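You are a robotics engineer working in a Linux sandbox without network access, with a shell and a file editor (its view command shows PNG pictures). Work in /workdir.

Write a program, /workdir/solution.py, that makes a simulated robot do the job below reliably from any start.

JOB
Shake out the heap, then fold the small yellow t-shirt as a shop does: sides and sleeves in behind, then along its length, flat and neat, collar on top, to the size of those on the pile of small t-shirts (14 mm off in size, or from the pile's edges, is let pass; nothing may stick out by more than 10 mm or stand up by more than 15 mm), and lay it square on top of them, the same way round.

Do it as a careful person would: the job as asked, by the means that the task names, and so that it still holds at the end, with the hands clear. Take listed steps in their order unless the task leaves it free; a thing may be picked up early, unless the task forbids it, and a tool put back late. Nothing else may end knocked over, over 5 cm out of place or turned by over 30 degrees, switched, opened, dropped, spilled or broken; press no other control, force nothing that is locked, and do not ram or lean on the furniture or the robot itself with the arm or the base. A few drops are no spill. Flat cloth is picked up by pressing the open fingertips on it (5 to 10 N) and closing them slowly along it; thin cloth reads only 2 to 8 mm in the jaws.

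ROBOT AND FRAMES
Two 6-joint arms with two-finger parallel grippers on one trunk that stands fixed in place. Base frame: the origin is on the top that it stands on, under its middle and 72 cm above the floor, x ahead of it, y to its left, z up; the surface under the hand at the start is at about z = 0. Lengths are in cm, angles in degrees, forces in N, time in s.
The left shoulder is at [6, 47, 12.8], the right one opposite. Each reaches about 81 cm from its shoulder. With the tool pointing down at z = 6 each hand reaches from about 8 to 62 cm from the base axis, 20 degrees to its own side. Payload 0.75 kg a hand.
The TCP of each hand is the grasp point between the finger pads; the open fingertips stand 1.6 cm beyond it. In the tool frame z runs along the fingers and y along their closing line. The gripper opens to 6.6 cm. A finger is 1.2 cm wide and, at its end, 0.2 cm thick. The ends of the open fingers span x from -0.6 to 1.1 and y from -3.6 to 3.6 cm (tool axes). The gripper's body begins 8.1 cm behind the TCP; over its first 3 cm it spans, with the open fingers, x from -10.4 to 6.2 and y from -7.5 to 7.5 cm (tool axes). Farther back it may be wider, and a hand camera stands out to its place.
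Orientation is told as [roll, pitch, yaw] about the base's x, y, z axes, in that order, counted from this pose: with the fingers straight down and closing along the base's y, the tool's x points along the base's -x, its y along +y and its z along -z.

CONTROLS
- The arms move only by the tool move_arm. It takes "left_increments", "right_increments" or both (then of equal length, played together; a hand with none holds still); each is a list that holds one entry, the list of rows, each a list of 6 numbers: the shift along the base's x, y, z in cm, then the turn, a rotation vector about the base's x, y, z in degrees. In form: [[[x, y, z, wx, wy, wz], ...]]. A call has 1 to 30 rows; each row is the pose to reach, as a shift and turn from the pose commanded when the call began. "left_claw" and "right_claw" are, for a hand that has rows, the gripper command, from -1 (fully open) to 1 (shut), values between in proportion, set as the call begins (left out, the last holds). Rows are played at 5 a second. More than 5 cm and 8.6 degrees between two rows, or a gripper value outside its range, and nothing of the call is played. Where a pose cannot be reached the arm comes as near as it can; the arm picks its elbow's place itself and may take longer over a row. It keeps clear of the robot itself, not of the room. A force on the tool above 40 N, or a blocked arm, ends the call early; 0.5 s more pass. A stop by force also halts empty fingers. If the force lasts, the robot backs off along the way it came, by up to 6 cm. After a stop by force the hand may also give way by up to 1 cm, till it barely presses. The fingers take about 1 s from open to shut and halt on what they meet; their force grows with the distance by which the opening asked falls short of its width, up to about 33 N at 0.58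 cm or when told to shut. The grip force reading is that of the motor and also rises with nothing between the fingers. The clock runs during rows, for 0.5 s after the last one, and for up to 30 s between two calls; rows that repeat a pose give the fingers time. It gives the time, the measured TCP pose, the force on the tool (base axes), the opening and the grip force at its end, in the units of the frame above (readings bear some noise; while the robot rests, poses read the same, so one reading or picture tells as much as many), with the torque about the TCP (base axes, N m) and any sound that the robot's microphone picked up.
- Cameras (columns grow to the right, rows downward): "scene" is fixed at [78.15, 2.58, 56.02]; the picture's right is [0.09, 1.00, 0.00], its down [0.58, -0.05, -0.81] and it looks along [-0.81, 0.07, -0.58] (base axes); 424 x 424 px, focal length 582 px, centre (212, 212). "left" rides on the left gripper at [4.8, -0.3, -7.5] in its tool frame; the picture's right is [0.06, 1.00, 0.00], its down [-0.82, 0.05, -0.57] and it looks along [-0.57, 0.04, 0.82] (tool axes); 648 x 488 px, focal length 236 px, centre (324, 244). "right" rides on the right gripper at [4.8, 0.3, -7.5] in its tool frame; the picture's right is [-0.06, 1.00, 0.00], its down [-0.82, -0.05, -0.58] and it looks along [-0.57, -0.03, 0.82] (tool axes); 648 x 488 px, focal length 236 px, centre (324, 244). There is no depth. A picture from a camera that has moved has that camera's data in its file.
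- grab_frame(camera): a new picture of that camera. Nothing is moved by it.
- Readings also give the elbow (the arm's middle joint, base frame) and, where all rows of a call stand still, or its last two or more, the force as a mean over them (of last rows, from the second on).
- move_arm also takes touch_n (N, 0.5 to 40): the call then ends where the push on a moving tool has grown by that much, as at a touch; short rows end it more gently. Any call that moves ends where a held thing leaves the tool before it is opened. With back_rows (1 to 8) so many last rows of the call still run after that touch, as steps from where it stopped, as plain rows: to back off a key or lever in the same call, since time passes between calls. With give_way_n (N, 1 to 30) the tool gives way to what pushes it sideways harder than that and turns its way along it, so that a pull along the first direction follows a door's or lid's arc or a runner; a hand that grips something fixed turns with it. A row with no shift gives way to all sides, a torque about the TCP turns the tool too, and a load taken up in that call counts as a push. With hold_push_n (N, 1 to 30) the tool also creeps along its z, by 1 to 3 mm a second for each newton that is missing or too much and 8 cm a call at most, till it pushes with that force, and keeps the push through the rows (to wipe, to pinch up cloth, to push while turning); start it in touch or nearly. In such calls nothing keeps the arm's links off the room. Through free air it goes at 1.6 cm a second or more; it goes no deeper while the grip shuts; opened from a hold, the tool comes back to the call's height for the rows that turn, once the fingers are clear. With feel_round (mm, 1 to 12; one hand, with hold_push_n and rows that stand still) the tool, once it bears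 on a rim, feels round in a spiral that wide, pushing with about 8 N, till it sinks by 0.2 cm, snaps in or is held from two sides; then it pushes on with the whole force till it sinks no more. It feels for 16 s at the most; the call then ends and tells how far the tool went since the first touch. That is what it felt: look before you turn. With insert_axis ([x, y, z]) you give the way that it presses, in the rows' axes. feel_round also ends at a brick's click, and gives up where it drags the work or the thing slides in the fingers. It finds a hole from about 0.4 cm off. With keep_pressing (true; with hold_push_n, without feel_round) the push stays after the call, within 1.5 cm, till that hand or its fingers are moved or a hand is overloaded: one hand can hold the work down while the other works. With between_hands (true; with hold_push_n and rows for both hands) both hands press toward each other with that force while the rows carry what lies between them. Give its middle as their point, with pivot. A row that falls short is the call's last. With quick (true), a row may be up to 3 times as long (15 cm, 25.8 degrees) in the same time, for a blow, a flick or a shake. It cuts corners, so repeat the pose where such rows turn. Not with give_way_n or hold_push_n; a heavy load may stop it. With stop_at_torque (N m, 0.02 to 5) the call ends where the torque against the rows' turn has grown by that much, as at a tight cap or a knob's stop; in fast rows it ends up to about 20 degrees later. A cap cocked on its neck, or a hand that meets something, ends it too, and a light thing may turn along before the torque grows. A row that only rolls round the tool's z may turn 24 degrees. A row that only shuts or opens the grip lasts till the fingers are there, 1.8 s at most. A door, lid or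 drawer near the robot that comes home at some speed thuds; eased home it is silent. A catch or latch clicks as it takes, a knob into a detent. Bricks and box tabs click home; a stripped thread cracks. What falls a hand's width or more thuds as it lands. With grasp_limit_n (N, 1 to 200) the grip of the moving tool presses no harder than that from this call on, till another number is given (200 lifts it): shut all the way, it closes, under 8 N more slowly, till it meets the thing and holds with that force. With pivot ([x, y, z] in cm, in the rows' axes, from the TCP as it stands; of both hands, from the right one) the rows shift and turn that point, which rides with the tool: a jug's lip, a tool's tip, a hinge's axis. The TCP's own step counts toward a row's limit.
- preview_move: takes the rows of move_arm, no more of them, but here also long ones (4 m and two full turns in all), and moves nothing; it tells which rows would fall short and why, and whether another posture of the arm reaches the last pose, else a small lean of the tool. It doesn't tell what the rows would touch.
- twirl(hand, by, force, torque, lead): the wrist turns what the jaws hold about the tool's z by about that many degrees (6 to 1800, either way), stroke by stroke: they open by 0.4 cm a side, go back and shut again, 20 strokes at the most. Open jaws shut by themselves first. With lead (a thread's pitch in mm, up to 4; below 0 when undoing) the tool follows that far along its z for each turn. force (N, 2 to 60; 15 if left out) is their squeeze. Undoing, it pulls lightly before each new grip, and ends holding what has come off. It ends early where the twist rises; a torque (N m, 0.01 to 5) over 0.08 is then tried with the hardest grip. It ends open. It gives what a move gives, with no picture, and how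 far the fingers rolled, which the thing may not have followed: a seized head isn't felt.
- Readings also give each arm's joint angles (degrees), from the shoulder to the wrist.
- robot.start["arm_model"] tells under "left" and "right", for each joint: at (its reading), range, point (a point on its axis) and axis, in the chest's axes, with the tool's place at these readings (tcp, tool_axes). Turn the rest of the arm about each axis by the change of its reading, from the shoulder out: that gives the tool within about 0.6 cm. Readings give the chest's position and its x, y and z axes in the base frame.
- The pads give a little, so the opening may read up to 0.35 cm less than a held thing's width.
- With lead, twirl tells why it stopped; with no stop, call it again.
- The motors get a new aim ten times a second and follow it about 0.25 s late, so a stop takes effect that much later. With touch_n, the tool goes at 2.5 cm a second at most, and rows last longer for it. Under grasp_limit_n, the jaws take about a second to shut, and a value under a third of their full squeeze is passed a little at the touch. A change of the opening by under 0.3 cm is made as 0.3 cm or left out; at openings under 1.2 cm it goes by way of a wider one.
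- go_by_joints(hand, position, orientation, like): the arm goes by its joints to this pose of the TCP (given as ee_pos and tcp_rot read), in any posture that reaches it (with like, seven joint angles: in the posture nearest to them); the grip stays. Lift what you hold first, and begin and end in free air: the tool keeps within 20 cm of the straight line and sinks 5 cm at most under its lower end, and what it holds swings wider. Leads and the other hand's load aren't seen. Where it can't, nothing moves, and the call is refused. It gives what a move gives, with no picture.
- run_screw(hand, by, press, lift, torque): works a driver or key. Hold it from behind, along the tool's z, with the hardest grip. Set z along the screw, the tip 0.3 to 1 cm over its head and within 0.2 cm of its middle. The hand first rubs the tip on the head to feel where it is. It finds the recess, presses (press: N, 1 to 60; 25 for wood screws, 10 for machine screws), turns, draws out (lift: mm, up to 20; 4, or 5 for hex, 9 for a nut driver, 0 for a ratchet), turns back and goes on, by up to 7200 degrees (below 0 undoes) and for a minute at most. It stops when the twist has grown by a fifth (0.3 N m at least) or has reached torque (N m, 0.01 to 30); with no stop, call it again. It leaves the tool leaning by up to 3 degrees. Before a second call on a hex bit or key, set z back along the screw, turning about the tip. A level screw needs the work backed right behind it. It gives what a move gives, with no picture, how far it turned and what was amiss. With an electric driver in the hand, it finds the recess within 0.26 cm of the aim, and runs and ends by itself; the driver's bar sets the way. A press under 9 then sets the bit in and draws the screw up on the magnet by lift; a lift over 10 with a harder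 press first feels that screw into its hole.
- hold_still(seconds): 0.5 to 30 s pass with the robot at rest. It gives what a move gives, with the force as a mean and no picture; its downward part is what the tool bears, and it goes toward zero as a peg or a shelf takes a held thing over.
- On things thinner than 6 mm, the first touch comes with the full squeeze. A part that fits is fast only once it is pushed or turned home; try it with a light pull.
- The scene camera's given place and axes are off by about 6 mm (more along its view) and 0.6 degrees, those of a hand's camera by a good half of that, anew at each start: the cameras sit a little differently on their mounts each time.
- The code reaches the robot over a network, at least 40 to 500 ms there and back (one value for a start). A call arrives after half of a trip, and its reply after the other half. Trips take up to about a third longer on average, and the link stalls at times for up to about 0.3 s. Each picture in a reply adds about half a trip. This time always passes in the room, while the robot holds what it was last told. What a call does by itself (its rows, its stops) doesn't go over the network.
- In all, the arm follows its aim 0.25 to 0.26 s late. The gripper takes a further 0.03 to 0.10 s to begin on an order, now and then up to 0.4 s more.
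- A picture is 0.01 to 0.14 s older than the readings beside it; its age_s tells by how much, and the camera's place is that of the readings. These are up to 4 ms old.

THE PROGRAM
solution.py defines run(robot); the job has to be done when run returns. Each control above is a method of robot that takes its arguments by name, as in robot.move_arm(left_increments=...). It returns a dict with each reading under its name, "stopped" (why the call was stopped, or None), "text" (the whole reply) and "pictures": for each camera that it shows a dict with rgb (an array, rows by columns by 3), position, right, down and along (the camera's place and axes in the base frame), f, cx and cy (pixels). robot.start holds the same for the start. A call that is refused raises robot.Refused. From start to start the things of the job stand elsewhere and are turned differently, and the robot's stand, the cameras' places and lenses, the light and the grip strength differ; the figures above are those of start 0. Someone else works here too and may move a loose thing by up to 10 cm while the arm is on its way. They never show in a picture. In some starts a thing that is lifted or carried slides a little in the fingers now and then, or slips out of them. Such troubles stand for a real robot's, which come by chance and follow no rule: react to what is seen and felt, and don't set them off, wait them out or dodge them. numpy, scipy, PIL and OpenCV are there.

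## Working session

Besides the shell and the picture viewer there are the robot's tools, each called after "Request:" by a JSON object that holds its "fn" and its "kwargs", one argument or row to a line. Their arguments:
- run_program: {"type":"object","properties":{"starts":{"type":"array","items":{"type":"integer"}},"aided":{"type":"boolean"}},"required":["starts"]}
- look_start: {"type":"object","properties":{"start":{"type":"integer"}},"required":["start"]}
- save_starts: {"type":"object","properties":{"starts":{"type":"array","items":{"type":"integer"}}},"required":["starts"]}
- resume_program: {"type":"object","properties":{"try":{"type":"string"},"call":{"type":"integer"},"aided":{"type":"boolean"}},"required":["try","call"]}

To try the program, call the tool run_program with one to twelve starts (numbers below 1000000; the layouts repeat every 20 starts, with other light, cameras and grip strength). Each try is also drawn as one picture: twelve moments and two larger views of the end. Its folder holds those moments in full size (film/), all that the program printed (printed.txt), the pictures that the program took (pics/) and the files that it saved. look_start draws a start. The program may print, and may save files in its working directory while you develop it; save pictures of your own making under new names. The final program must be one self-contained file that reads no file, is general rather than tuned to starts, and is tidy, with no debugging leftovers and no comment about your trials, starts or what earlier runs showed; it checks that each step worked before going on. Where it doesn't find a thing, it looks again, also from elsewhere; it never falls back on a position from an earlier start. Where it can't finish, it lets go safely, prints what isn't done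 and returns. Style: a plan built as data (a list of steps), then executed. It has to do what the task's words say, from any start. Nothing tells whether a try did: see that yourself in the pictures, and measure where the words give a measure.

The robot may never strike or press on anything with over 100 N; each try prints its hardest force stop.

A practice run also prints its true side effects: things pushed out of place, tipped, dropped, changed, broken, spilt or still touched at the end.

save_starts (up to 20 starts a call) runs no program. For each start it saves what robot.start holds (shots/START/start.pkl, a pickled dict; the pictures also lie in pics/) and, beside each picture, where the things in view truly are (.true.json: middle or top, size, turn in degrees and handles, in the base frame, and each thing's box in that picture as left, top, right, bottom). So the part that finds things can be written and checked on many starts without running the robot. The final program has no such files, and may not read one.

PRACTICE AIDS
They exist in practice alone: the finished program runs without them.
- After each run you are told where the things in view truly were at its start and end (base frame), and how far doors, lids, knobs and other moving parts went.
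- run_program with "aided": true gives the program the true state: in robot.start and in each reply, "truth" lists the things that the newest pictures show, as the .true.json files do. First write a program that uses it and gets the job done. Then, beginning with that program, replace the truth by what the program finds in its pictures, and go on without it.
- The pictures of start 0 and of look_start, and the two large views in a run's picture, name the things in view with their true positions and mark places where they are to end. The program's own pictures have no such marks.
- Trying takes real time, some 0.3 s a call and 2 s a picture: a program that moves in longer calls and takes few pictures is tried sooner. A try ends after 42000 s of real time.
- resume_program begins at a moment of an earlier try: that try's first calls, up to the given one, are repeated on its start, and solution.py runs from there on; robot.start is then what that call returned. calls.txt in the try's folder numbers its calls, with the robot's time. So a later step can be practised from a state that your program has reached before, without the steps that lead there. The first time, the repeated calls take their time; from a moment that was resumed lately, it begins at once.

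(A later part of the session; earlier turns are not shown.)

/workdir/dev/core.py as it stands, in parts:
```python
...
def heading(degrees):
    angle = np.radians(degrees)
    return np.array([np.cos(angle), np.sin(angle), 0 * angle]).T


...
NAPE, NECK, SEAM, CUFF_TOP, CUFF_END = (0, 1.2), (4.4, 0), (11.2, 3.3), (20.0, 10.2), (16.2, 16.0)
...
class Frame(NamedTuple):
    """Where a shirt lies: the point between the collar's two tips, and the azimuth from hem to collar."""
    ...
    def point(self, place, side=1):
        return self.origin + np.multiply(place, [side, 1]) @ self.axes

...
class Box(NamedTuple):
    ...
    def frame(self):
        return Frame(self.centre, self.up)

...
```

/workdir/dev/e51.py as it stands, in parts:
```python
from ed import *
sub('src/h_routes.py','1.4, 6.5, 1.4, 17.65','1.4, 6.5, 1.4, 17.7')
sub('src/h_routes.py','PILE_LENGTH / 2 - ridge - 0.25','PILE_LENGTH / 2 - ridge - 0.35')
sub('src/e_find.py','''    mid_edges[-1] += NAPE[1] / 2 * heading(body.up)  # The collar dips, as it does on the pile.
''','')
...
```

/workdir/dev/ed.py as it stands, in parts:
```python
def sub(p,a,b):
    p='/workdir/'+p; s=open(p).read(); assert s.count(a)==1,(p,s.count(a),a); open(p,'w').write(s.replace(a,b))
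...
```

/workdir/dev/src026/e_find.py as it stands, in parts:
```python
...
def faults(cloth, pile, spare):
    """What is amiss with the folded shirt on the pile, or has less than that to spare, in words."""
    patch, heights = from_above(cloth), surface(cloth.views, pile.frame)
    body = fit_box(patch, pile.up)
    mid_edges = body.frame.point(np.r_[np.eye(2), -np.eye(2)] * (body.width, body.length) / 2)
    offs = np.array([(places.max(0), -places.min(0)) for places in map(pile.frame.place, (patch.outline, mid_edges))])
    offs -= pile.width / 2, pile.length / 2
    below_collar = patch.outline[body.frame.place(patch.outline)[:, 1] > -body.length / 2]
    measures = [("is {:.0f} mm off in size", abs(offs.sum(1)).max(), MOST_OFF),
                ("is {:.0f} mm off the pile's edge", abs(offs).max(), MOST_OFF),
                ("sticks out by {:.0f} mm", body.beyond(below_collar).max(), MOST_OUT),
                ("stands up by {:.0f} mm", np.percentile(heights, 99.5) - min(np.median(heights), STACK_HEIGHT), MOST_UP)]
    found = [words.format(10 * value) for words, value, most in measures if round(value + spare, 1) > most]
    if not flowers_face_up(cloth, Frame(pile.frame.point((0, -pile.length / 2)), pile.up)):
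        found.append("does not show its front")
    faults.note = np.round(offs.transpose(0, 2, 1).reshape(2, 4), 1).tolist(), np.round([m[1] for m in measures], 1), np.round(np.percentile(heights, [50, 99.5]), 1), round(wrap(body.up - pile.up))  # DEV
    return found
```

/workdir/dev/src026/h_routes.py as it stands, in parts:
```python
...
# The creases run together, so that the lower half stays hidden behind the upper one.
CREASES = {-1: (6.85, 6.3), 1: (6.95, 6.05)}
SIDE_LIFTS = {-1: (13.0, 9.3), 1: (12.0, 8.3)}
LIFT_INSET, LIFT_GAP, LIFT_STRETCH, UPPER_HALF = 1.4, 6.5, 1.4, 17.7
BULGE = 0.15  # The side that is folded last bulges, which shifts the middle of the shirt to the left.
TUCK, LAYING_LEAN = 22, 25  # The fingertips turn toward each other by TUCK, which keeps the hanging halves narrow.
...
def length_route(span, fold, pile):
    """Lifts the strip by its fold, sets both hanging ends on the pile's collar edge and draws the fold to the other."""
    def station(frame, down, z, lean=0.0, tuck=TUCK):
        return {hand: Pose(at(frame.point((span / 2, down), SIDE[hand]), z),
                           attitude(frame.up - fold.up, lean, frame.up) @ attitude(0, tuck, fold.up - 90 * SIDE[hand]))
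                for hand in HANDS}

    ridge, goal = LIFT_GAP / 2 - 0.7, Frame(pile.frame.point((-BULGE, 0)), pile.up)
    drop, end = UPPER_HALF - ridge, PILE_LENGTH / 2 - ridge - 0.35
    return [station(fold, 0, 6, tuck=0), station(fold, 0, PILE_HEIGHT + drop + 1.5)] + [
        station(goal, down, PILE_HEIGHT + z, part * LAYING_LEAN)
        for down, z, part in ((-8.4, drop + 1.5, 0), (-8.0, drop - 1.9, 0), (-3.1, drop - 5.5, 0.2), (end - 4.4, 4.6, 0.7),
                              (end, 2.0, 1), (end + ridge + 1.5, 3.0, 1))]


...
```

View /workdir/view/a.jpg

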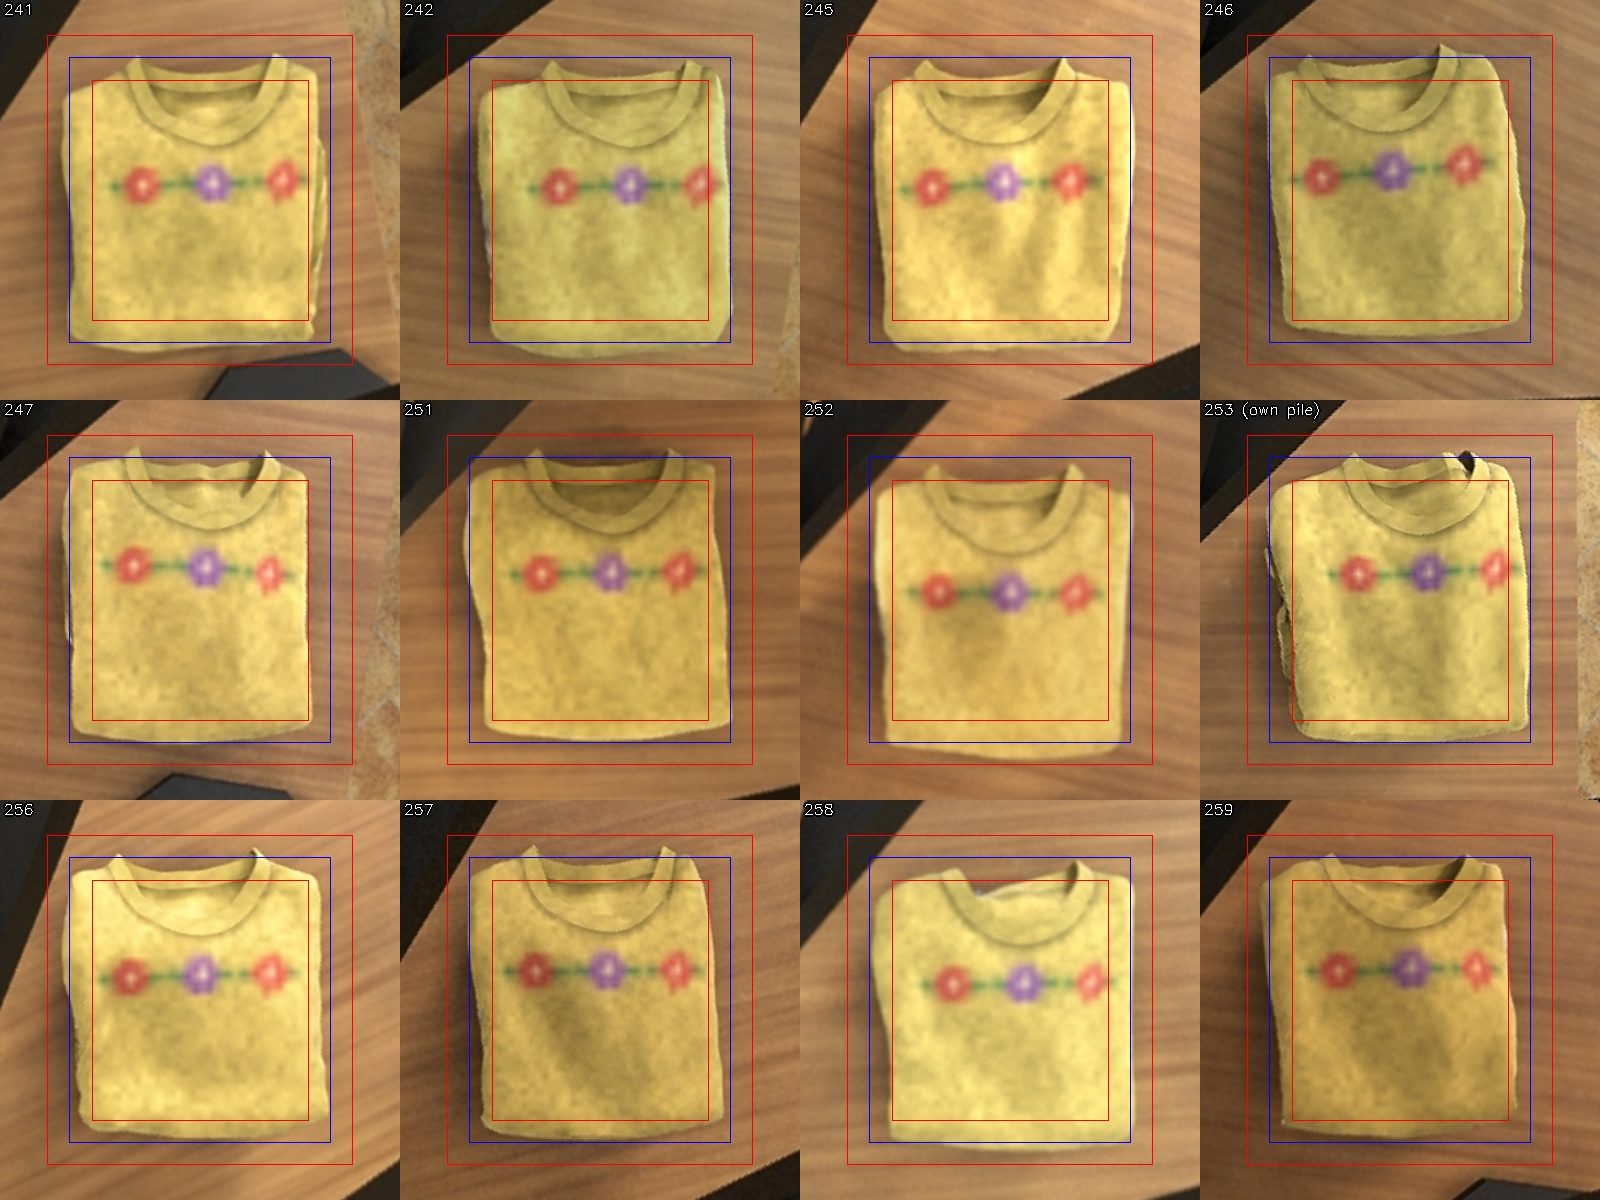

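```bash
cd /workdir/dev; grep -n '^CREASES' src020/h_routes.py; cat > e53.py <<'E'
from ed import *
sub('src/h_routes.py','CREASES = {-1: (6.85, 6.3), 1: (6.95, 6.05)}','CREASES = {-1: (7.05, 6.35), 1: (6.92, 6.05)}')
sub('src/h_routes.py','1.4, 6.5, 1.4, 17.7','1.4, 6.5, 1.4, 17.35')
sub('src/h_routes.py','PILE_LENGTH / 2 - ridge - 0.35','PILE_LENGTH / 2 - ridge - 0.55')
sub('src/h_routes.py','BULGE = 0.15  # The side that is folded last bulges, which shifts the middle of the shirt to the left.',
 'BULGE, SKEW = 0.15, 1.0  # The side that is folded last bulges, which shifts and turns the shirt to the left.')
sub('src/h_routes.py','Frame(pile.frame.point((-BULGE, 0)), pile.up)','Frame(pile.frame.point((-BULGE, 0)), pile.up - SKEW)')
sub('src/e_find.py','''    mid_edges = body.frame.point(np.r_[np.eye(2), -np.eye(2)] * (body.width, body.length) / 2)
''','''    mid_edges = body.frame.point(np.r_[np.eye(2), -np.eye(2)] * (body.width, body.length) / 2)
    mid_edges[-1] += NAPE[1] / 2 * heading(body.up)  # The nape dips, as it does on the pile's shirts.
''')
E
python3 e53.py; ./dry.sh 260 263; mkdir -p src027; cp ../src/*.py src027/; cd ..; ./build.sh; ls runs/026_start242/pics | head -8; ls runs/026_start242/pics | wc -l; cat runs/026_start242/pics/$(ls runs/026_start242/pics | grep json | tail -1); df -h /workdir | tail -1
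```

```text
26:CREASES = {-1: (7.0, 6.4), 1: (7.15, 6.1)}
== 260 facing None [30.  6.  0.] 90;facing None [30.  0.  0.] 90;did hem;facing True [30.  6.  0.] 90;did hem;folded -1;folded 1;push right [ 29.4 -15.8] 18 arc [1.0, 11.25, 40.0, 0.0];pinched [0.4, 0.4] {'left': (np.float64(-77.88480617910339), 20),;folded length 0.1 34.7 14.2;push right [ 29.1 -26.8] -22 arc [3.0, 11.25, -40.0, 0.0];
== 263 facing None [30.  6.  0.] 110;facing None [30. 12.  0.] 110;did hem;facing True [30.  6.  0.] 110;did hem;folded -1;folded 1;push right [ 30.4 -14.9] 8 arc [1.0, 17.5, 15.0, -8.0];pinched [0.4, 0.4] {'left': (np.float64(-77.55920385421797), 20),;folded length 0.1 34.7 14.1;push right [ 29.3 -32.3] 2 arc [3.0, 17.5, -5.0, -8.0];
Not done: the folded shirt is 21 mm off in size and is 30 mm off the pile's edge
260 t 255 off [ 2.1 -1.3  2. ]
Not done: the folded shirt is 20 mm off in size and is 30 mm off the pile's edge
263 t 264 off [2.9 0.5 2. ]
000_left.json
000_left.png
000_right.json
000_right.png
000_scene.json
000_scene.png
002_left.json
002_left.png
100
{"position": [46.85, -47.39, 32.55], "right": [-0.7196, -0.692, 0.0576], "down": [-0.6753, 0.7167, 0.1741], "along": [-0.1618, 0.0863, -0.9831], "f": 235.7, "cx": 324.0, "cy": 244.0, "age_s": 0.07}/dev/vda        252G   14G   69G  17% /
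```

```bash
cd /workdir; sed -i 's/^CREASES = .*/CREASES = {-1: (7.0, 6.35), 1: (6.9, 6.05)}/' src/h_routes.py; cp src/*.py dev/src027/; ./build.sh; grep -n '^CREASES\|^BULGE\|^LIFT_INSET' solution.py
```

```text
1166:CREASES = {-1: (7.0, 6.35), 1: (6.9, 6.05)}
1168:LIFT_INSET, LIFT_GAP, LIFT_STRETCH, UPPER_HALF = 1.4, 6.5, 1.4, 17.35
1169:BULGE, SKEW = 0.15, 1.0  # The side that is folded last bulges, which shifts and turns the shirt to the left.
```

Request:
{"fn": "run_program", "kwargs": {
  "starts": [260,261,263,264,265,267,268,269,270,272,274,275],
  "aided": true
}}

```text
start 260: the program ran to its end; ended at 514 s after 328 calls; force stops 0; side effects: none; picture: runs/027_start260/film.png
truly, at the start (base frame, cm): small yellow t-shirt middle [35.6, 7.1, 2.1], its own corners (two of the hem, then the upper outer ends) [[42.1, -0.5, 0.2], [41.7, 4.7, 2.2], [45.3, 14.6, 0.3], [25.8, 5.3, 0.1]], the middle of its top edge [40.3, 14.9, 0.8], 26% lying open; folded white t-shirt middle [29.0, -26.8, 3.0], turned -112.0 degrees; folded pink t-shirt middle [29.2, -27.2, 1.0], turned -113.0 degrees
truly, at the end (base frame, cm): small yellow t-shirt middle [28.0, -26.6, 5.5], its own corners (two of the hem, then the upper outer ends) [[34.4, -26.2, 5.0], [32.9, -31.5, 4.3], [32.9, -27.1, 4.7], [32.4, -25.7, 5.7]], the middle of its top edge [36.6, -28.3, 4.5], 28% lying open; folded white t-shirt middle [28.8, -26.9, 3.0], turned -107.0 degrees; folded pink t-shirt middle [29.2, -27.0, 1.0], turned -107.0 degrees
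truly, parts that move: lowest towel arm turns from 0 (shut) to 122 (open) degrees: 42 at the start, 42 to 42 on the way, 42 at the end; top towel arm turns from 0 (shut) to 122 (open) degrees: 12 at the start, 12 to 12 on the way, 12 at the end
Could not shake the shirt out and lay it face up: stopped in row 3 (left hand): the held thing left the tool; the commanded pose is now the measured one
Could not pat the shirt flat and neat: the folded shirt is 13 mm off in size
Could not shake the shirt out and lay it face up: stopped in row 2 (right hand): the held thing left the tool; the commanded pose is now the measured one
The shirt lies folded on the pile.

start 261: the program ran to its end; ended at 588 s after 325 calls; force stops 0; side effects: none; picture: runs/027_start261/film.png
truly, at the start (base frame, cm): small yellow t-shirt middle [35.6, 7.6, 2.1], its own corners (two of the hem, then the upper outer ends) [[36.0, 17.5, 0.2], [32.7, 13.5, 2.2], [23.3, 8.7, 0.3], [43.9, 2.1, 0.1]], the middle of its top edge [26.8, 5.0, 0.8], 26% lying open; top towel arm middle [71.7, 31.3, 35.0], turned to 12.0 degrees (shut 0.0, open 122.0); glass cloth middle [74.2, 21.5, 16.1], its own corners [[80.5, 31.3, 5.9], [66.7, 13.7, 5.7], [67.9, 12.6, 6.0], [82.0, 29.5, 6.0]], 13% lying open; lowest towel arm middle [76.5, 24.4, 26.0], turned to 42.0 degrees (shut 0.0, open 122.0); folded white t-shirt middle [27.6, -42.1, 3.0], turned -107.0 degrees; folded pink t-shirt middle [27.8, -42.4, 1.0], turned -108.0 degrees
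truly, at the end (base frame, cm): small yellow t-shirt middle [29.0, -41.3, 5.3], its own corners (two of the hem, then the upper outer ends) [[36.7, -40.4, 5.1], [34.8, -42.1, 5.6], [32.5, -39.6, 4.9], [34.5, -38.2, 5.8]], the middle of its top edge [37.5, -43.3, 4.2], 28% lying open; folded white t-shirt middle [29.5, -41.7, 3.0], turned -101.0 degrees
truly, parts that move: top towel arm turns from 0 (shut) to 122 (open) degrees: 12 at the start, 12 to 12 on the way, 12 at the end; lowest towel arm turns from 0 (shut) to 122 (open) degrees: 42 at the start, 42 to 42 on the way, 42 at the end
Could not pat the shirt flat and neat: the folded shirt stands up by 17 mm
The shirt lies folded on the pile.

start 263: the program ran to its end; ended at 957 s after 539 calls; force stops 0; side effects: none; picture: runs/027_start263/film.png
truly, at the start (base frame, cm): small yellow t-shirt middle [35.6, 7.0, 2.1], its own corners (two of the hem, then the upper outer ends) [[40.4, -1.7, 0.2], [41.1, 3.5, 2.2], [46.6, 12.5, 0.3], [25.6, 7.3, 0.1]], the middle of its top edge [41.7, 13.8, 0.8], 27% lying open; folded white t-shirt middle [28.0, -32.2, 3.0], turned -97.0 degrees; folded pink t-shirt middle [28.3, -32.5, 1.0], turned -99.0 degrees; glass cloth middle [74.2, 21.5, 16.1], its own corners [[80.5, 31.3, 5.9], [66.7, 13.7, 5.7], [67.9, 12.6, 6.0], [82.0, 29.5, 6.0]], 13% lying open; lowest towel arm middle [76.5, 24.4, 26.0], turned to 42.0 degrees (shut 0.0, open 122.0)
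truly, at the end (base frame, cm): small yellow t-shirt middle [27.2, -32.2, 5.3], its own corners (two of the hem, then the upper outer ends) [[32.9, -31.2, 5.0], [34.2, -37.8, 4.7], [31.5, -32.9, 5.3], [32.3, -31.2, 5.1]], the middle of its top edge [35.7, -33.5, 4.3], 29% lying open; folded white t-shirt middle [27.7, -31.8, 3.0], turned -92.0 degrees; folded pink t-shirt middle [28.1, -31.8, 1.0], turned -93.0 degrees
truly, parts that move: lowest towel arm turns from 0 (shut) to 122 (open) degrees: 42 at the start, 42 to 42 on the way, 42 at the end; top towel arm turns from 0 (shut) to 122 (open) degrees: 12 at the start, 12 to 12 on the way, 12 at the end; second towel arm turns from 0 (shut) to 122 (open) degrees: 77 at the start, 77 to 77 on the way, 77 at the end
Could not pat the shirt flat and neat: the folded shirt sticks out by 11 mm
Could not pat the shirt flat and neat: the folded shirt sticks out by 12 mm
The shirt lies folded on the pile.

start 264: the program ran to its end; ended at 732 s after 473 calls; force stops 0; side effects: none; picture: runs/027_start264/film.png
truly, at the start (base frame, cm): small yellow t-shirt middle [40.7, 2.1, 2.1], its own corners (two of the hem, then the upper outer ends) [[49.9, -1.6, 0.2], [47.2, 2.8, 2.2], [45.9, 13.3, 0.3], [32.8, -3.9, 0.1]], the middle of its top edge [41.2, 11.3, 0.8], 26% lying open; folded white t-shirt middle [27.2, -47.7, 3.0], turned -84.0 degrees; folded pink t-shirt middle [27.5, -47.9, 1.0], turned -85.0 degrees
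truly, at the end (base frame, cm): small yellow t-shirt middle [28.5, -47.3, 5.3], its own corners (two of the hem, then the upper outer ends) [[34.4, -43.2, 5.0], [35.4, -51.7, 4.4], [31.3, -47.7, 5.2], [32.5, -44.4, 4.7]], the middle of its top edge [37.6, -45.9, 4.2], 30% lying open
truly, parts that move: lowest towel arm turns from 0 (shut) to 122 (open) degrees: 42 at the start, 42 to 42 on the way, 42 at the end; top towel arm turns from 0 (shut) to 122 (open) degrees: 12 at the start, 12 to 12 on the way, 12 at the end
Could not pat the shirt flat and neat: the folded shirt is 14 mm off in size and sticks out by 10 mm
The shirt lies folded on the pile.

start 265: the program ran to its end; ended at 653 s after 353 calls; force stops 1, the hardest at 40 N; side effects: none; picture: runs/027_start265/film.png
truly, at the start (base frame, cm): small yellow t-shirt middle [35.2, 7.4, 2.1], its own corners (two of the hem, then the upper outer ends) [[25.3, 8.2, 0.2], [29.2, 4.8, 2.2], [33.6, -4.8, 0.3], [41.0, 15.5, 0.1]], the middle of its top edge [37.4, -1.5, 0.8], 26% lying open; folded white t-shirt middle [28.9, -29.0, 3.0], turned -58.0 degrees; folded pink t-shirt middle [29.3, -29.1, 1.0], turned -59.0 degrees
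truly, at the end (base frame, cm): small yellow t-shirt middle [27.6, -29.6, 5.4], its own corners (two of the hem, then the upper outer ends) [[33.5, -24.3, 4.3], [34.5, -29.7, 4.4], [29.2, -27.4, 5.1], [30.6, -26.9, 5.2]], the middle of its top edge [34.5, -25.8, 4.3], 28% lying open; folded white t-shirt middle [28.2, -29.0, 3.0], turned -57.0 degrees; folded pink t-shirt middle [28.3, -29.0, 1.0], turned -57.0 degrees
truly, parts that move: lowest towel arm turns from 0 (shut) to 122 (open) degrees: 42 at the start, 42 to 42 on the way, 42 at the end; top towel arm turns from 0 (shut) to 122 (open) degrees: 12 at the start, 12 to 12 on the way, 12 at the end
Could not pat the shirt flat and neat: the folded shirt is 13 mm off in size
Could not shake the shirt out and lay it face up: the cloth is not in the fingers
Could not shake the shirt out and lay it face up: stopped in row 2 (right hand): the force on the tool passed its limit at 40 N (the readings are from after the stop); the commanded pose is now the measured one
The shirt lies folded on the pile.

start 267: the program ran to its end; ended at 1780 s after 984 calls; force stops 0; side effects: nieta pile was pushed out of place; nieta tee is still touched; picture: runs/027_start267/film.png
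truly, at the start (base frame, cm): small yellow t-shirt middle [35.6, 7.0, 2.1], its own corners (two of the hem, then the upper outer ends) [[40.2, -1.8, 0.2], [41.0, 3.4, 2.2], [46.7, 12.2, 0.3], [25.6, 7.5, 0.1]], the middle of its top edge [41.8, 13.7, 0.8], 27% lying open; folded white t-shirt middle [25.7, -41.2, 3.0], turned -72.0 degrees; folded pink t-shirt middle [26.1, -41.4, 1.0], turned -74.0 degrees; glass cloth middle [74.2, 21.5, 16.1], its own corners [[80.5, 31.3, 5.9], [66.7, 13.7, 5.7], [67.9, 12.6, 6.0], [82.0, 29.5, 6.0]], 13% lying open
truly, at the end (base frame, cm): small yellow t-shirt middle [29.1, 4.6, 0.5], its own corners (two of the hem, then the upper outer ends) [[11.2, 11.9, 0.2], [14.2, -10.7, 0.9], [41.3, -13.2, 0.8], [32.2, 15.0, 0.2]], the middle of its top edge [44.4, 8.0, 0.2], 92% lying open; folded white t-shirt middle [34.2, -32.0, 3.0], turned -95.0 degrees; folded pink t-shirt middle [33.9, -32.0, 1.0], turned -96.0 degrees; glass cloth middle [74.2, 21.5, 16.1], its own corners [[80.5, 31.3, 5.9], [66.7, 13.7, 5.7], [67.9, 12.6, 6.0], [82.0, 29.5, 6.0]], 13% lying open
truly, parts that move: top towel arm turns from 0 (shut) to 122 (open) degrees: 12 at the start, 12 to 12 on the way, 12 at the end; lowest towel arm turns from 0 (shut) to 122 (open) degrees: 42 at the start, 42 to 42 on the way, 42 at the end; second towel arm turns from 0 (shut) to 122 (open) degrees: 77 at the start, 77 to 77 on the way, 77 at the end
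Could not shake the shirt out and lay it face up: stopped in row 3 (left hand): the held thing left the tool; the commanded pose is now the measured one
Could not pat the shirt flat and neat: the folded shirt is 13 mm off in size and is 17 mm off the pile's edge
Could not fold one side and its sleeve in behind: the shirt does not lie flat with its sides in
Could not shake the shirt out and lay it face up: the cloth is not in the fingers
Could not pat the shirt flat and neat: the folded shirt is 19 mm off in size
Could not pat the shirt flat and neat: the folded shirt is 15 mm off in size

start 268: the program ran to its end; ended at 545 s after 332 calls; force stops 0; side effects: none; picture: runs/027_start268/film.png
truly, at the start (base frame, cm): small yellow t-shirt middle [35.2, 7.3, 2.1], its own corners (two of the hem, then the upper outer ends) [[26.0, 3.6, 0.2], [31.0, 2.3, 2.2], [39.2, -4.4, 0.3], [36.8, 17.1, 0.1]], the middle of its top edge [41.2, 0.3, 0.8], 27% lying open; folded white t-shirt middle [30.1, -40.9, 3.0], turned -78.0 degrees; folded pink t-shirt middle [30.5, -41.1, 1.0], turned -79.0 degrees
truly, at the end (base frame, cm): small yellow t-shirt middle [29.8, -40.1, 5.3], its own corners (two of the hem, then the upper outer ends) [[35.4, -33.0, 4.2], [36.8, -42.6, 4.6], [32.6, -38.2, 4.5], [33.8, -37.6, 4.9]], the middle of its top edge [38.4, -39.1, 4.2], 29% lying open; folded white t-shirt middle [29.6, -40.0, 3.0], turned -79.0 degrees
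truly, parts that move: lowest towel arm turns from 0 (shut) to 122 (open) degrees: 42 at the start, 42 to 42 on the way, 42 at the end; top towel arm turns from 0 (shut) to 122 (open) degrees: 12 at the start, 12 to 12 on the way, 12 at the end
Could not pat the shirt flat and neat: the folded shirt stands up by 19 mm
The shirt lies folded on the pile.

start 269: the program ran to its end; ended at 270 s after 147 calls; force stops 0; side effects: none; picture: runs/027_start269/film.png
truly, at the start (base frame, cm): small yellow t-shirt middle [35.2, 7.3, 2.1], its own corners (two of the hem, then the upper outer ends) [[25.3, 6.5, 0.2], [29.7, 3.8, 2.2], [35.7, -4.9, 0.3], [39.5, 16.3, 0.1]], the middle of its top edge [38.9, -1.0, 0.8], 27% lying open; folded white t-shirt middle [31.1, -24.8, 3.0], turned -127.0 degrees; folded pink t-shirt middle [31.2, -25.2, 1.0], turned -128.0 degrees
truly, at the end (base frame, cm): small yellow t-shirt middle [33.1, -26.2, 5.3], its own corners (two of the hem, then the upper outer ends) [[40.8, -28.2, 5.2], [36.7, -33.5, 4.3], [36.1, -29.0, 5.8], [36.8, -26.9, 5.8]], the middle of its top edge [41.5, -30.3, 4.7], 29% lying open; folded white t-shirt middle [33.5, -26.9, 3.0], turned -118.0 degrees; folded pink t-shirt middle [33.7, -27.0, 1.0], turned -119.0 degrees
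truly, parts that move: lowest towel arm turns from 0 (shut) to 122 (open) degrees: 42 at the start, 42 to 42 on the way, 42 at the end; top towel arm turns from 0 (shut) to 122 (open) degrees: 12 at the start, 12 to 12 on the way, 12 at the end
The shirt lies folded on the pile.

start 270: the program ran to its end; ended at 689 s after 384 calls; force stops 0; side effects: none; picture: runs/027_start270/film.png
truly, at the start (base frame, cm): small yellow t-shirt middle [35.4, 7.5, 2.1], its own corners (two of the hem, then the upper outer ends) [[29.2, 15.3, 0.2], [29.4, 10.1, 2.2], [25.4, 0.4, 0.3], [45.2, 8.9, 0.1]], the middle of its top edge [30.5, -0.2, 0.8], 27% lying open; folded white t-shirt middle [36.2, -32.7, 3.0], turned -53.0 degrees; folded pink t-shirt middle [36.6, -32.8, 1.0], turned -55.0 degrees; top towel arm middle [71.7, 31.3, 35.0], turned to 12.0 degrees (shut 0.0, open 122.0)
truly, at the end (base frame, cm): small yellow t-shirt middle [37.2, -31.9, 5.3], its own corners (two of the hem, then the upper outer ends) [[41.2, -25.1, 5.1], [45.0, -32.4, 4.2], [39.3, -28.2, 4.9], [41.4, -30.1, 5.9]], the middle of its top edge [45.6, -29.0, 4.2], 29% lying open; folded white t-shirt middle [37.7, -31.2, 3.0], turned -58.0 degrees; folded pink t-shirt middle [38.0, -30.9, 1.0], turned -59.0 degrees
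truly, parts that move: top towel arm turns from 0 (shut) to 122 (open) degrees: 12 at the start, 12 to 12 on the way, 12 at the end; lowest towel arm turns from 0 (shut) to 122 (open) degrees: 42 at the start, 42 to 42 on the way, 42 at the end; second towel arm turns from 0 (shut) to 122 (open) degrees: 77 at the start, 77 to 77 on the way, 77 at the end
Could not pat the shirt flat and neat: the folded shirt stands up by 14 mm
The shirt lies folded on the pile.

start 272: the program ran to its end; ended at 678 s after 391 calls; force stops 0; side effects: none; picture: runs/027_start272/film.png
truly, at the start (base frame, cm): small yellow t-shirt middle [35.7, 7.5, 2.1], its own corners (two of the hem, then the upper outer ends) [[40.8, 16.0, 0.2], [36.0, 14.0, 2.2], [25.5, 14.3, 0.3], [40.5, -1.2, 0.1]], the middle of its top edge [26.7, 9.4, 0.8], 27% lying open; folded white t-shirt middle [29.1, -32.9, 3.0], turned -71.0 degrees; folded pink t-shirt middle [29.5, -33.1, 1.0], turned -72.0 degrees; glass cloth middle [74.2, 21.5, 16.1], its own corners [[80.5, 31.3, 5.9], [66.7, 13.7, 5.7], [67.9, 12.6, 6.0], [82.0, 29.5, 6.0]], 13% lying open; top towel arm middle [71.7, 31.3, 35.0], turned to 12.0 degrees (shut 0.0, open 122.0); lowest towel arm middle [76.5, 24.4, 26.0], turned to 42.0 degrees (shut 0.0, open 122.0)
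truly, at the end (base frame, cm): small yellow t-shirt middle [28.4, -33.1, 5.3], its own corners (two of the hem, then the upper outer ends) [[33.0, -27.5, 4.4], [35.8, -36.2, 4.3], [31.8, -34.1, 5.1], [32.1, -30.6, 4.4]], the middle of its top edge [37.3, -31.7, 4.4], 29% lying open; folded white t-shirt middle [28.6, -32.5, 3.0], turned -73.0 degrees
truly, parts that move: top towel arm turns from 0 (shut) to 122 (open) degrees: 12 at the start, 12 to 12 on the way, 12 at the end; lowest towel arm turns from 0 (shut) to 122 (open) degrees: 42 at the start, 42 to 42 on the way, 42 at the end
Could not shake the shirt out and lay it face up: stopped in row 3 (left hand): the held thing left the tool; the commanded pose is now the measured one
Could not pat the shirt flat and neat: the folded shirt sticks out by 9 mm
The shirt lies folded on the pile.

start 274: the program ran to its end; ended at 763 s after 388 calls; force stops 0; side effects: none; picture: runs/027_start274/film.png
truly, at the start (base frame, cm): small yellow t-shirt middle [35.6, 7.1, 2.1], its own corners (two of the hem, then the upper outer ends) [[42.0, -0.6, 0.2], [41.7, 4.6, 2.2], [45.5, 14.4, 0.3], [25.8, 5.5, 0.1]], the middle of its top edge [40.4, 14.8, 0.8], 27% lying open; glass cloth middle [74.2, 21.5, 16.1], its own corners [[80.5, 31.3, 5.9], [66.7, 13.7, 5.7], [67.9, 12.6, 6.0], [82.0, 29.5, 6.0]], 13% lying open; folded white t-shirt middle [36.5, -41.6, 3.0], turned -73.0 degrees; folded pink t-shirt middle [36.8, -41.8, 1.0], turned -74.0 degrees
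truly, at the end (base frame, cm): small yellow t-shirt middle [33.9, -41.4, 5.3], its own corners (two of the hem, then the upper outer ends) [[40.7, -33.2, 5.0], [38.7, -42.7, 4.8], [36.9, -39.1, 4.6], [36.1, -38.3, 5.3]], the middle of its top edge [42.8, -38.8, 4.4], 29% lying open; folded white t-shirt middle [35.0, -41.1, 3.0], turned -75.0 degrees
truly, parts that move: lowest towel arm turns from 0 (shut) to 122 (open) degrees: 42 at the start, 42 to 42 on the way, 42 at the end; top towel arm turns from 0 (shut) to 122 (open) degrees: 12 at the start, 12 to 12 on the way, 12 at the end; second towel arm turns from 0 (shut) to 122 (open) degrees: 77 at the start, 77 to 77 on the way, 77 at the end
Could not shake the shirt out and lay it face up: the cloth is not in the fingers
Could not pat the shirt flat and neat: the folded shirt is 17 mm off in size and is 18 mm off the pile's edge and sticks out by 16 mm
The shirt lies folded on the pile.

start 275: the program ran to its end; ended at 893 s after 537 calls; force stops 0; side effects: none; picture: runs/027_start275/film.png
truly, at the start (base frame, cm): small yellow t-shirt middle [35.7, 7.2, 2.1], its own corners (two of the hem, then the upper outer ends) [[45.2, 4.1, 0.2], [42.2, 8.3, 2.2], [40.0, 18.7, 0.3], [28.3, 0.5, 0.1]], the middle of its top edge [35.6, 16.3, 0.8], 26% lying open; folded white t-shirt middle [29.2, -41.0, 3.0], turned -91.0 degrees; folded pink t-shirt middle [29.5, -41.3, 1.0], turned -92.0 degrees; glass cloth middle [74.2, 21.5, 16.1], its own corners [[80.5, 31.3, 5.9], [66.7, 13.7, 5.7], [67.9, 12.6, 6.0], [82.0, 29.5, 6.0]], 13% lying open; lowest towel arm middle [76.5, 24.4, 26.0], turned to 42.0 degrees (shut 0.0, open 122.0)
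truly, at the end (base frame, cm): small yellow t-shirt middle [29.5, -40.0, 5.3], its own corners (two of the hem, then the upper outer ends) [[37.4, -35.8, 4.2], [34.4, -45.1, 4.3], [31.9, -37.4, 4.5], [32.4, -39.1, 5.7]], the middle of its top edge [38.2, -39.8, 4.5], 28% lying open; folded white t-shirt middle [30.1, -40.3, 3.0], turned -91.0 degrees
truly, parts that move: lowest towel arm turns from 0 (shut) to 122 (open) degrees: 42 at the start, 42 to 42 on the way, 42 at the end; second towel arm turns from 0 (shut) to 122 (open) degrees: 77 at the start, 77 to 77 on the way, 77 at the end; top towel arm turns from 0 (shut) to 122 (open) degrees: 12 at the start, 12 to 12 on the way, 12 at the end
Could not pat the shirt flat and neat: the folded shirt is 17 mm off in size
Could not pat the shirt flat and neat: the folded shirt is 17 mm off in size
The shirt lies folded on the pile.
```

```bash
cd /workdir; for d in runs/027_start*; do echo "-- $d $(grep '^#' $d/trace.txt | tail -1 | sed 's/.*real=//')s"; grep '>>' $d/trace.txt | grep 'box\|folded length\|timeout\|crash' | cut -c1-200 | sed 's/^.*>>//' ; done | cut -c1-140
```

```text
-- runs/027_start260 4108s
 folded length 0.1 34.5 16.0
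 box [[0.2, 1.4, 0.3, 0.6], [-0.2, 0.6, -0.1, 0.2]] [1.6 1.4 0.7 1. ] [6. 7.] 0 top 7.1 ['is 16 mm off in size', "is 14 mm off the pile's ed
 box [[0.3, 1.0, 0.3, 0.6], [-0.0, 0.5, -0.0, 0.3]] [1.3 1.  0.5 0.8] [5.9 6.7] 0 top 7.0 ['is 13 mm off in size']
 folded length 0.3 34.8 14.6
 box [[-0.3, 0.6, 0.3, 0.1], [-0.7, -0.2, -0.0, -0.3]] [0.9 0.7 0.6 1.2] [6.3 7.2] -1 top 7.4 []
 box [[-0.6, 0.6, 0.2, 0.1], [-0.7, -0.2, -0.0, -0.2]] [1.  0.7 0.6 1.2] [6.3 7.2] -2 top 7.5 []
-- runs/027_start261 4719s
 folded length 0.1 34.6 15.6
 box [[0.3, 0.5, 0.3, 0.1], [-0.4, -0.2, -0.0, 0.1]] [0.8 0.5 0.4 1.9] [6.5 7.9] -4 top 8.2 ['stands up by 19 mm']
 box [[0.3, 0.6, 0.3, 0.2], [-0.3, -0.1, 0.0, 0.2]] [0.9 0.6 0.4 1.7] [6.3 7.7] -4 top 8.0 ['stands up by 17 mm']
 folded length -0.2 34.8 14.6
 box [[-0.7, 0.5, 0.2, 0.3], [-0.9, -0.1, -0.1, 0.1]] [1.  0.9 0.4 1.3] [6.4 7.3] -2 top 7.2 []
 box [[-0.6, 0.6, 0.6, 0.0], [-0.9, -0.1, 0.2, -0.1]] [1.  0.9 0.4 1.2] [6.4 7.2] -2 top 7.2 []
-- runs/027_start263 8243s
 folded length -0.2 34.8 15.0
 box [[0.6, 0.5, 0.0, 0.8], [-0.6, -0.1, -0.4, 0.8]] [1.1 0.8 1.2 1.1] [6.3 7.1] 0 top 7.2 ['sticks out by 12 mm']
 box [[0.6, 0.4, -0.1, 0.7], [-0.5, -0.1, -0.4, 0.7]] [1.  0.7 1.1 1.1] [6.2 7.1] 0 top 7.1 ['sticks out by 11 mm']
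 folded length 0.1 34.6 15.5
 box [[-0.2, 1.0, 0.3, 0.1], [-0.7, -0.0, -0.0, 0.0]] [0.8 1.  1.  1.1] [6.4 7.1] 1 top 7.3 ['sticks out by 10 mm']
 box [[-0.1, 1.0, 0.5, -0.1], [-0.8, 0.0, 0.2, -0.2]] [0.9 1.  1.2 1. ] [6.3 7. ] 2 top 7.3 ['sticks out by 12 mm']
 folded length 0.1 34.8 15.1
 box [[-0.5, 1.3, 0.4, 0.2], [-0.9, 0.6, -0.0, -0.1]] [0.7 1.3 0.8 1.1] [6.2 7.1] -3 top 7.2 []
 box [[-0.2, 1.4, 0.5, 0.4], [-0.8, 0.3, 0.0, -0.3]] [1.2 1.4 0.7 1.1] [6.2 7.1] -7 top 7.2 []
-- runs/027_start264 6126s
 folded length 0.3 34.5 15.0
 box [[0.7, 0.7, 0.3, 0.6], [-0.3, -0.3, -0.0, 0.5]] [1.3 0.7 1.1 1.3] [6.3 7.3] -1 top 7.4 ['is 13 mm off in size', 'sticks out by 11 mm']
 box [[0.7, 0.7, 0.3, 0.7], [-0.3, -0.2, 0.0, 0.6]] [1.4 0.7 1.  1.2] [6.2 7.2] -1 top 7.2 ['is 14 mm off in size', 'sticks out by 10 mm']
 folded length -0.3 34.8 15.1
 box [[-0.2, 1.0, 0.4, 0.4], [-0.6, 0.2, 0.0, 0.3]] [0.8 1.  0.7 1. ] [6.4 7. ] -1 top 7.3 []
 box [[-0.3, 1.1, 0.5, 0.9], [-0.7, 0.2, 0.1, 0.5]] [1.4 1.1 0.6 1. ] [6.3 7. ] -3 top 7.3 []
-- runs/027_start265 5055s
 folded length 0.1 34.5 15.4
 box [[0.2, 1.2, 0.2, 0.3], [-0.9, 0.8, -0.1, 0.1]] [1.3 1.2 0.8 0.8] [6.2 6.8] 2 top 7.0 ['is 13 mm off in size']
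 box [[0.2, 1.1, 0.2, 0.5], [-0.8, 0.7, -0.0, 0.1]] [1.3 1.1 0.7 0.7] [6.1 6.7] 3 top 6.9 ['is 13 mm off in size']
 folded length 0.1 34.6 15.2
 box [[0.1, 0.6, 0.2, -0.2], [-0.7, 0.2, -0.1, -0.6]] [0.7 0.7 0.7 1.1] [6.3 7.1] 0 top 7.2 []
 box [[-0.0, 0.8, 0.4, -0.2], [-0.7, 0.3, 0.1, -0.6]] [0.7 0.8 0.7 1. ] [6.2 7. ] 0 top 7.2 []
-- runs/027_start267 12546s
 folded length -0.2 34.9 15.1
 box [[-0.3, 1.5, 0.5, 0.6], [-0.8, 1.1, 0.0, 0.5]] [1.1 1.5 0.3 0.8] [6.1 6.8] -4 top 7.0 ["is 15 mm off the pile's edge"]
 box [[-0.4, 1.7, 0.5, 0.8], [-0.8, 1.2, 0.0, 0.5]] [1.3 1.7 0.3 0.6] [6.  6.6] -4 top 6.9 ['is 13 mm off in size', "is 17 mm off the pile's
 folded length 0.5 34.6 16.3
 box [[0.8, 1.3, 0.5, 0.7], [0.3, 0.5, 0.1, 0.5]] [2.1 1.3 0.6 1.2] [6.  7.2] -2 top 7.3 ['is 21 mm off in size', "is 13 mm off the pile's e
 box [[1.0, 1.0, 0.5, 1.0], [0.4, 0.3, 0.1, 0.7]] [1.9 1.  0.6 1.2] [6.  7.1] -2 top 7.4 ['is 19 mm off in size']
 folded length -0.1 35.2 15.3
 box [[0.4, 1.1, 0.3, 0.7], [0.2, 0.1, -0.4, 0.1]] [1.4 1.1 0.4 0.8] [6.1 6.8] -5 top 7.0 ['is 14 mm off in size']
 box [[0.4, 1.1, 0.5, 0.4], [0.2, 0.1, -0.1, 0.2]] [1.5 1.1 0.4 0.7] [6.  6.7] -5 top 7.0 ['is 15 mm off in size']
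 timeout
-- runs/027_start268 4088s
 folded length 0.2 35.0 15.3
 box [[-0.2, 0.2, -0.3, 0.4], [-0.9, -0.1, -0.6, 0.3]] [1.  0.9 0.6 2. ] [6.7 8. ] 1 top 7.8 ['stands up by 20 mm']
 box [[-0.1, 0.2, -0.2, 0.6], [-0.8, 0.0, -0.5, 0.4]] [0.8 0.8 0.5 1.9] [6.4 7.9] 1 top 7.7 ['stands up by 19 mm']
 folded length 0.2 34.7 15.1
 box [[-0.1, 0.4, -0.3, 0.3], [-1.0, 0.1, -0.6, 0.3]] [0.9 1.  0.9 1.3] [6.6 7.3] 1 top 7.3 ['sticks out by 9 mm']
 box [[-0.2, 0.4, -0.2, 0.3], [-0.9, 0.2, -0.5, 0.3]] [0.8 0.9 0.7 1.2] [6.5 7.2] 1 top 7.3 []
 box [[-0.2, 0.4, -0.2, 0.6], [-1.0, 0.1, -0.5, 0.4]] [0.9 1.  0.7 1.5] [6.7 7.5] 1 top 7.2 []
-- runs/027_start269 1930s
 folded length 0.3 34.6 15.1
 box [[0.4, -0.2, 0.4, 0.5], [0.1, -0.6, 0.1, 0.5]] [1.  0.6 0.3 1.2] [6.2 7.2] 1 top 7.6 []
 box [[0.3, -0.5, 0.5, 0.6], [-0.0, -0.7, 0.2, 0.6]] [1.1 0.7 0.4 1.3] [6.3 7.3] 0 top 7.6 []
-- runs/027_start270 6154s
 folded length 0.1 34.6 15.2
 box [[0.0, -0.1, 0.2, 0.1], [-0.4, -0.3, -0.1, -0.4]] [0.7 0.4 0.4 1.6] [6.3 7.6] 2 top 7.6 ['stands up by 16 mm']
 box [[0.1, -0.2, 0.3, 0.1], [-0.4, -0.5, -0.0, -0.3]] [0.9 0.5 0.6 1.4] [6.4 7.4] 2 top 7.5 ['stands up by 14 mm']
 folded length 0.1 34.6 15.1
 box [[-0.3, 1.2, 0.1, -0.3], [-0.6, 0.1, -0.3, -0.2]] [0.9 1.2 0.8 1. ] [6.4 7. ] -2 top 7.1 []
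 box [[-0.3, 1.3, 0.0, 0.1], [-0.7, 0.1, -0.3, -0.2]] [1.  1.3 0.7 0.9] [6.4 6.9] -3 top 7.1 []
-- runs/027_start272 5189s
 folded length 0.2 34.8 15.3
 box [[0.0, 0.2, 0.1, 0.5], [-0.9, -0.1, -0.3, 0.4]] [0.9 0.9 0.8 1.4] [6.5 7.4] 1 top 7.2 ['stands up by 14 mm']
 box [[0.0, 0.2, 0.1, 0.5], [-0.9, -0.1, -0.2, 0.4]] [1.  0.9 0.9 1.3] [6.5 7.3] 0 top 7.1 ['sticks out by 9 mm']
 folded length 0.1 34.6 15.5
 box [[-0.5, 1.1, 0.1, 0.6], [-1.1, 0.5, -0.3, 0.5]] [0.7 1.1 0.5 1.3] [6.5 7.3] -4 top 7.1 []
 box [[-0.5, 1.0, 0.1, 1.0], [-1.1, 0.5, -0.3, 0.4]] [1.1 1.1 0.5 1.4] [6.6 7.4] -4 top 7.1 []
-- runs/027_start274 6184s
 folded length 0.2 34.7 15.0
 box [[-0.4, 2.0, 0.5, 0.3], [-0.7, 0.2, 0.2, 0.1]] [1.6 2.  1.8 1. ] [6.4 7. ] 0 top 7.2 ['is 16 mm off in size', "is 20 mm off the pile's 
 box [[-0.1, 1.8, 0.5, 0.4], [-0.7, 0.2, 0.3, 0.1]] [1.7 1.8 1.6 0.9] [6.3 6.9] 0 top 7.1 ['is 17 mm off in size', "is 18 mm off the pile's 
 folded length -0.0 35.1 14.9
 box [[-0.3, 0.1, 0.1, 0.8], [-0.7, -0.2, -0.1, 0.1]] [0.9 0.8 0.3 1.4] [6.4 7.4] 1 top 7.5 ['stands up by 14 mm']
 box [[-0.2, 0.1, 0.1, 0.7], [-0.5, -0.1, -0.1, 0.3]] [0.8 0.7 0.3 1.3] [6.2 7.3] 1 top 7.3 []
 box [[-0.1, 0.1, 0.5, 0.5], [-0.6, -0.1, 0.3, -0.0]] [0.9 0.6 0.4 1.3] [6.3 7.3] 1 top 7.3 []
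-- runs/027_start275 8309s
 folded length 0.0 34.8 15.4
 box [[-0.0, 1.3, 0.8, 0.8], [-0.5, 0.6, 0.5, 0.4]] [1.6 1.3 0.8 0.7] [5.9 6.7] 1 top 7.0 ['is 16 mm off in size', "is 13 mm off the pile's 
 box [[0.3, 1.1, 0.7, 1.0], [-0.3, 0.5, 0.5, 0.8]] [1.7 1.1 0.7 0.8] [5.8 6.6] 1 top 6.9 ['is 17 mm off in size']
 folded length -0.1 34.7 15.6
 box [[1.0, 1.0, 1.0, 0.7], [-0.6, 0.6, 0.6, 0.1]] [2.  1.  1.1 0.9] [6.  6.9] 4 top 7.3 ['is 20 mm off in size', 'sticks out by 11 mm']
 box [[0.8, 0.7, 0.9, 0.7], [-0.3, 0.5, 0.6, 0.3]] [1.7 0.9 0.7 0.9] [6.  6.9] 4 top 7.1 ['is 17 mm off in size']
 folded length 0.0 34.7 15.2
 box [[1.0, -0.0, 0.1, 0.8], [-0.1, -0.4, -0.2, 0.2]] [1.  1.  0.6 1.1] [6. 7.] 4 top 7.5 []
 box [[0.6, 0.1, 0.2, 0.8], [-0.2, -0.4, -0.2, 0.1]] [0.9 0.8 0.6 1.1] [6.1 7.1] 4 top 7.5 []
```

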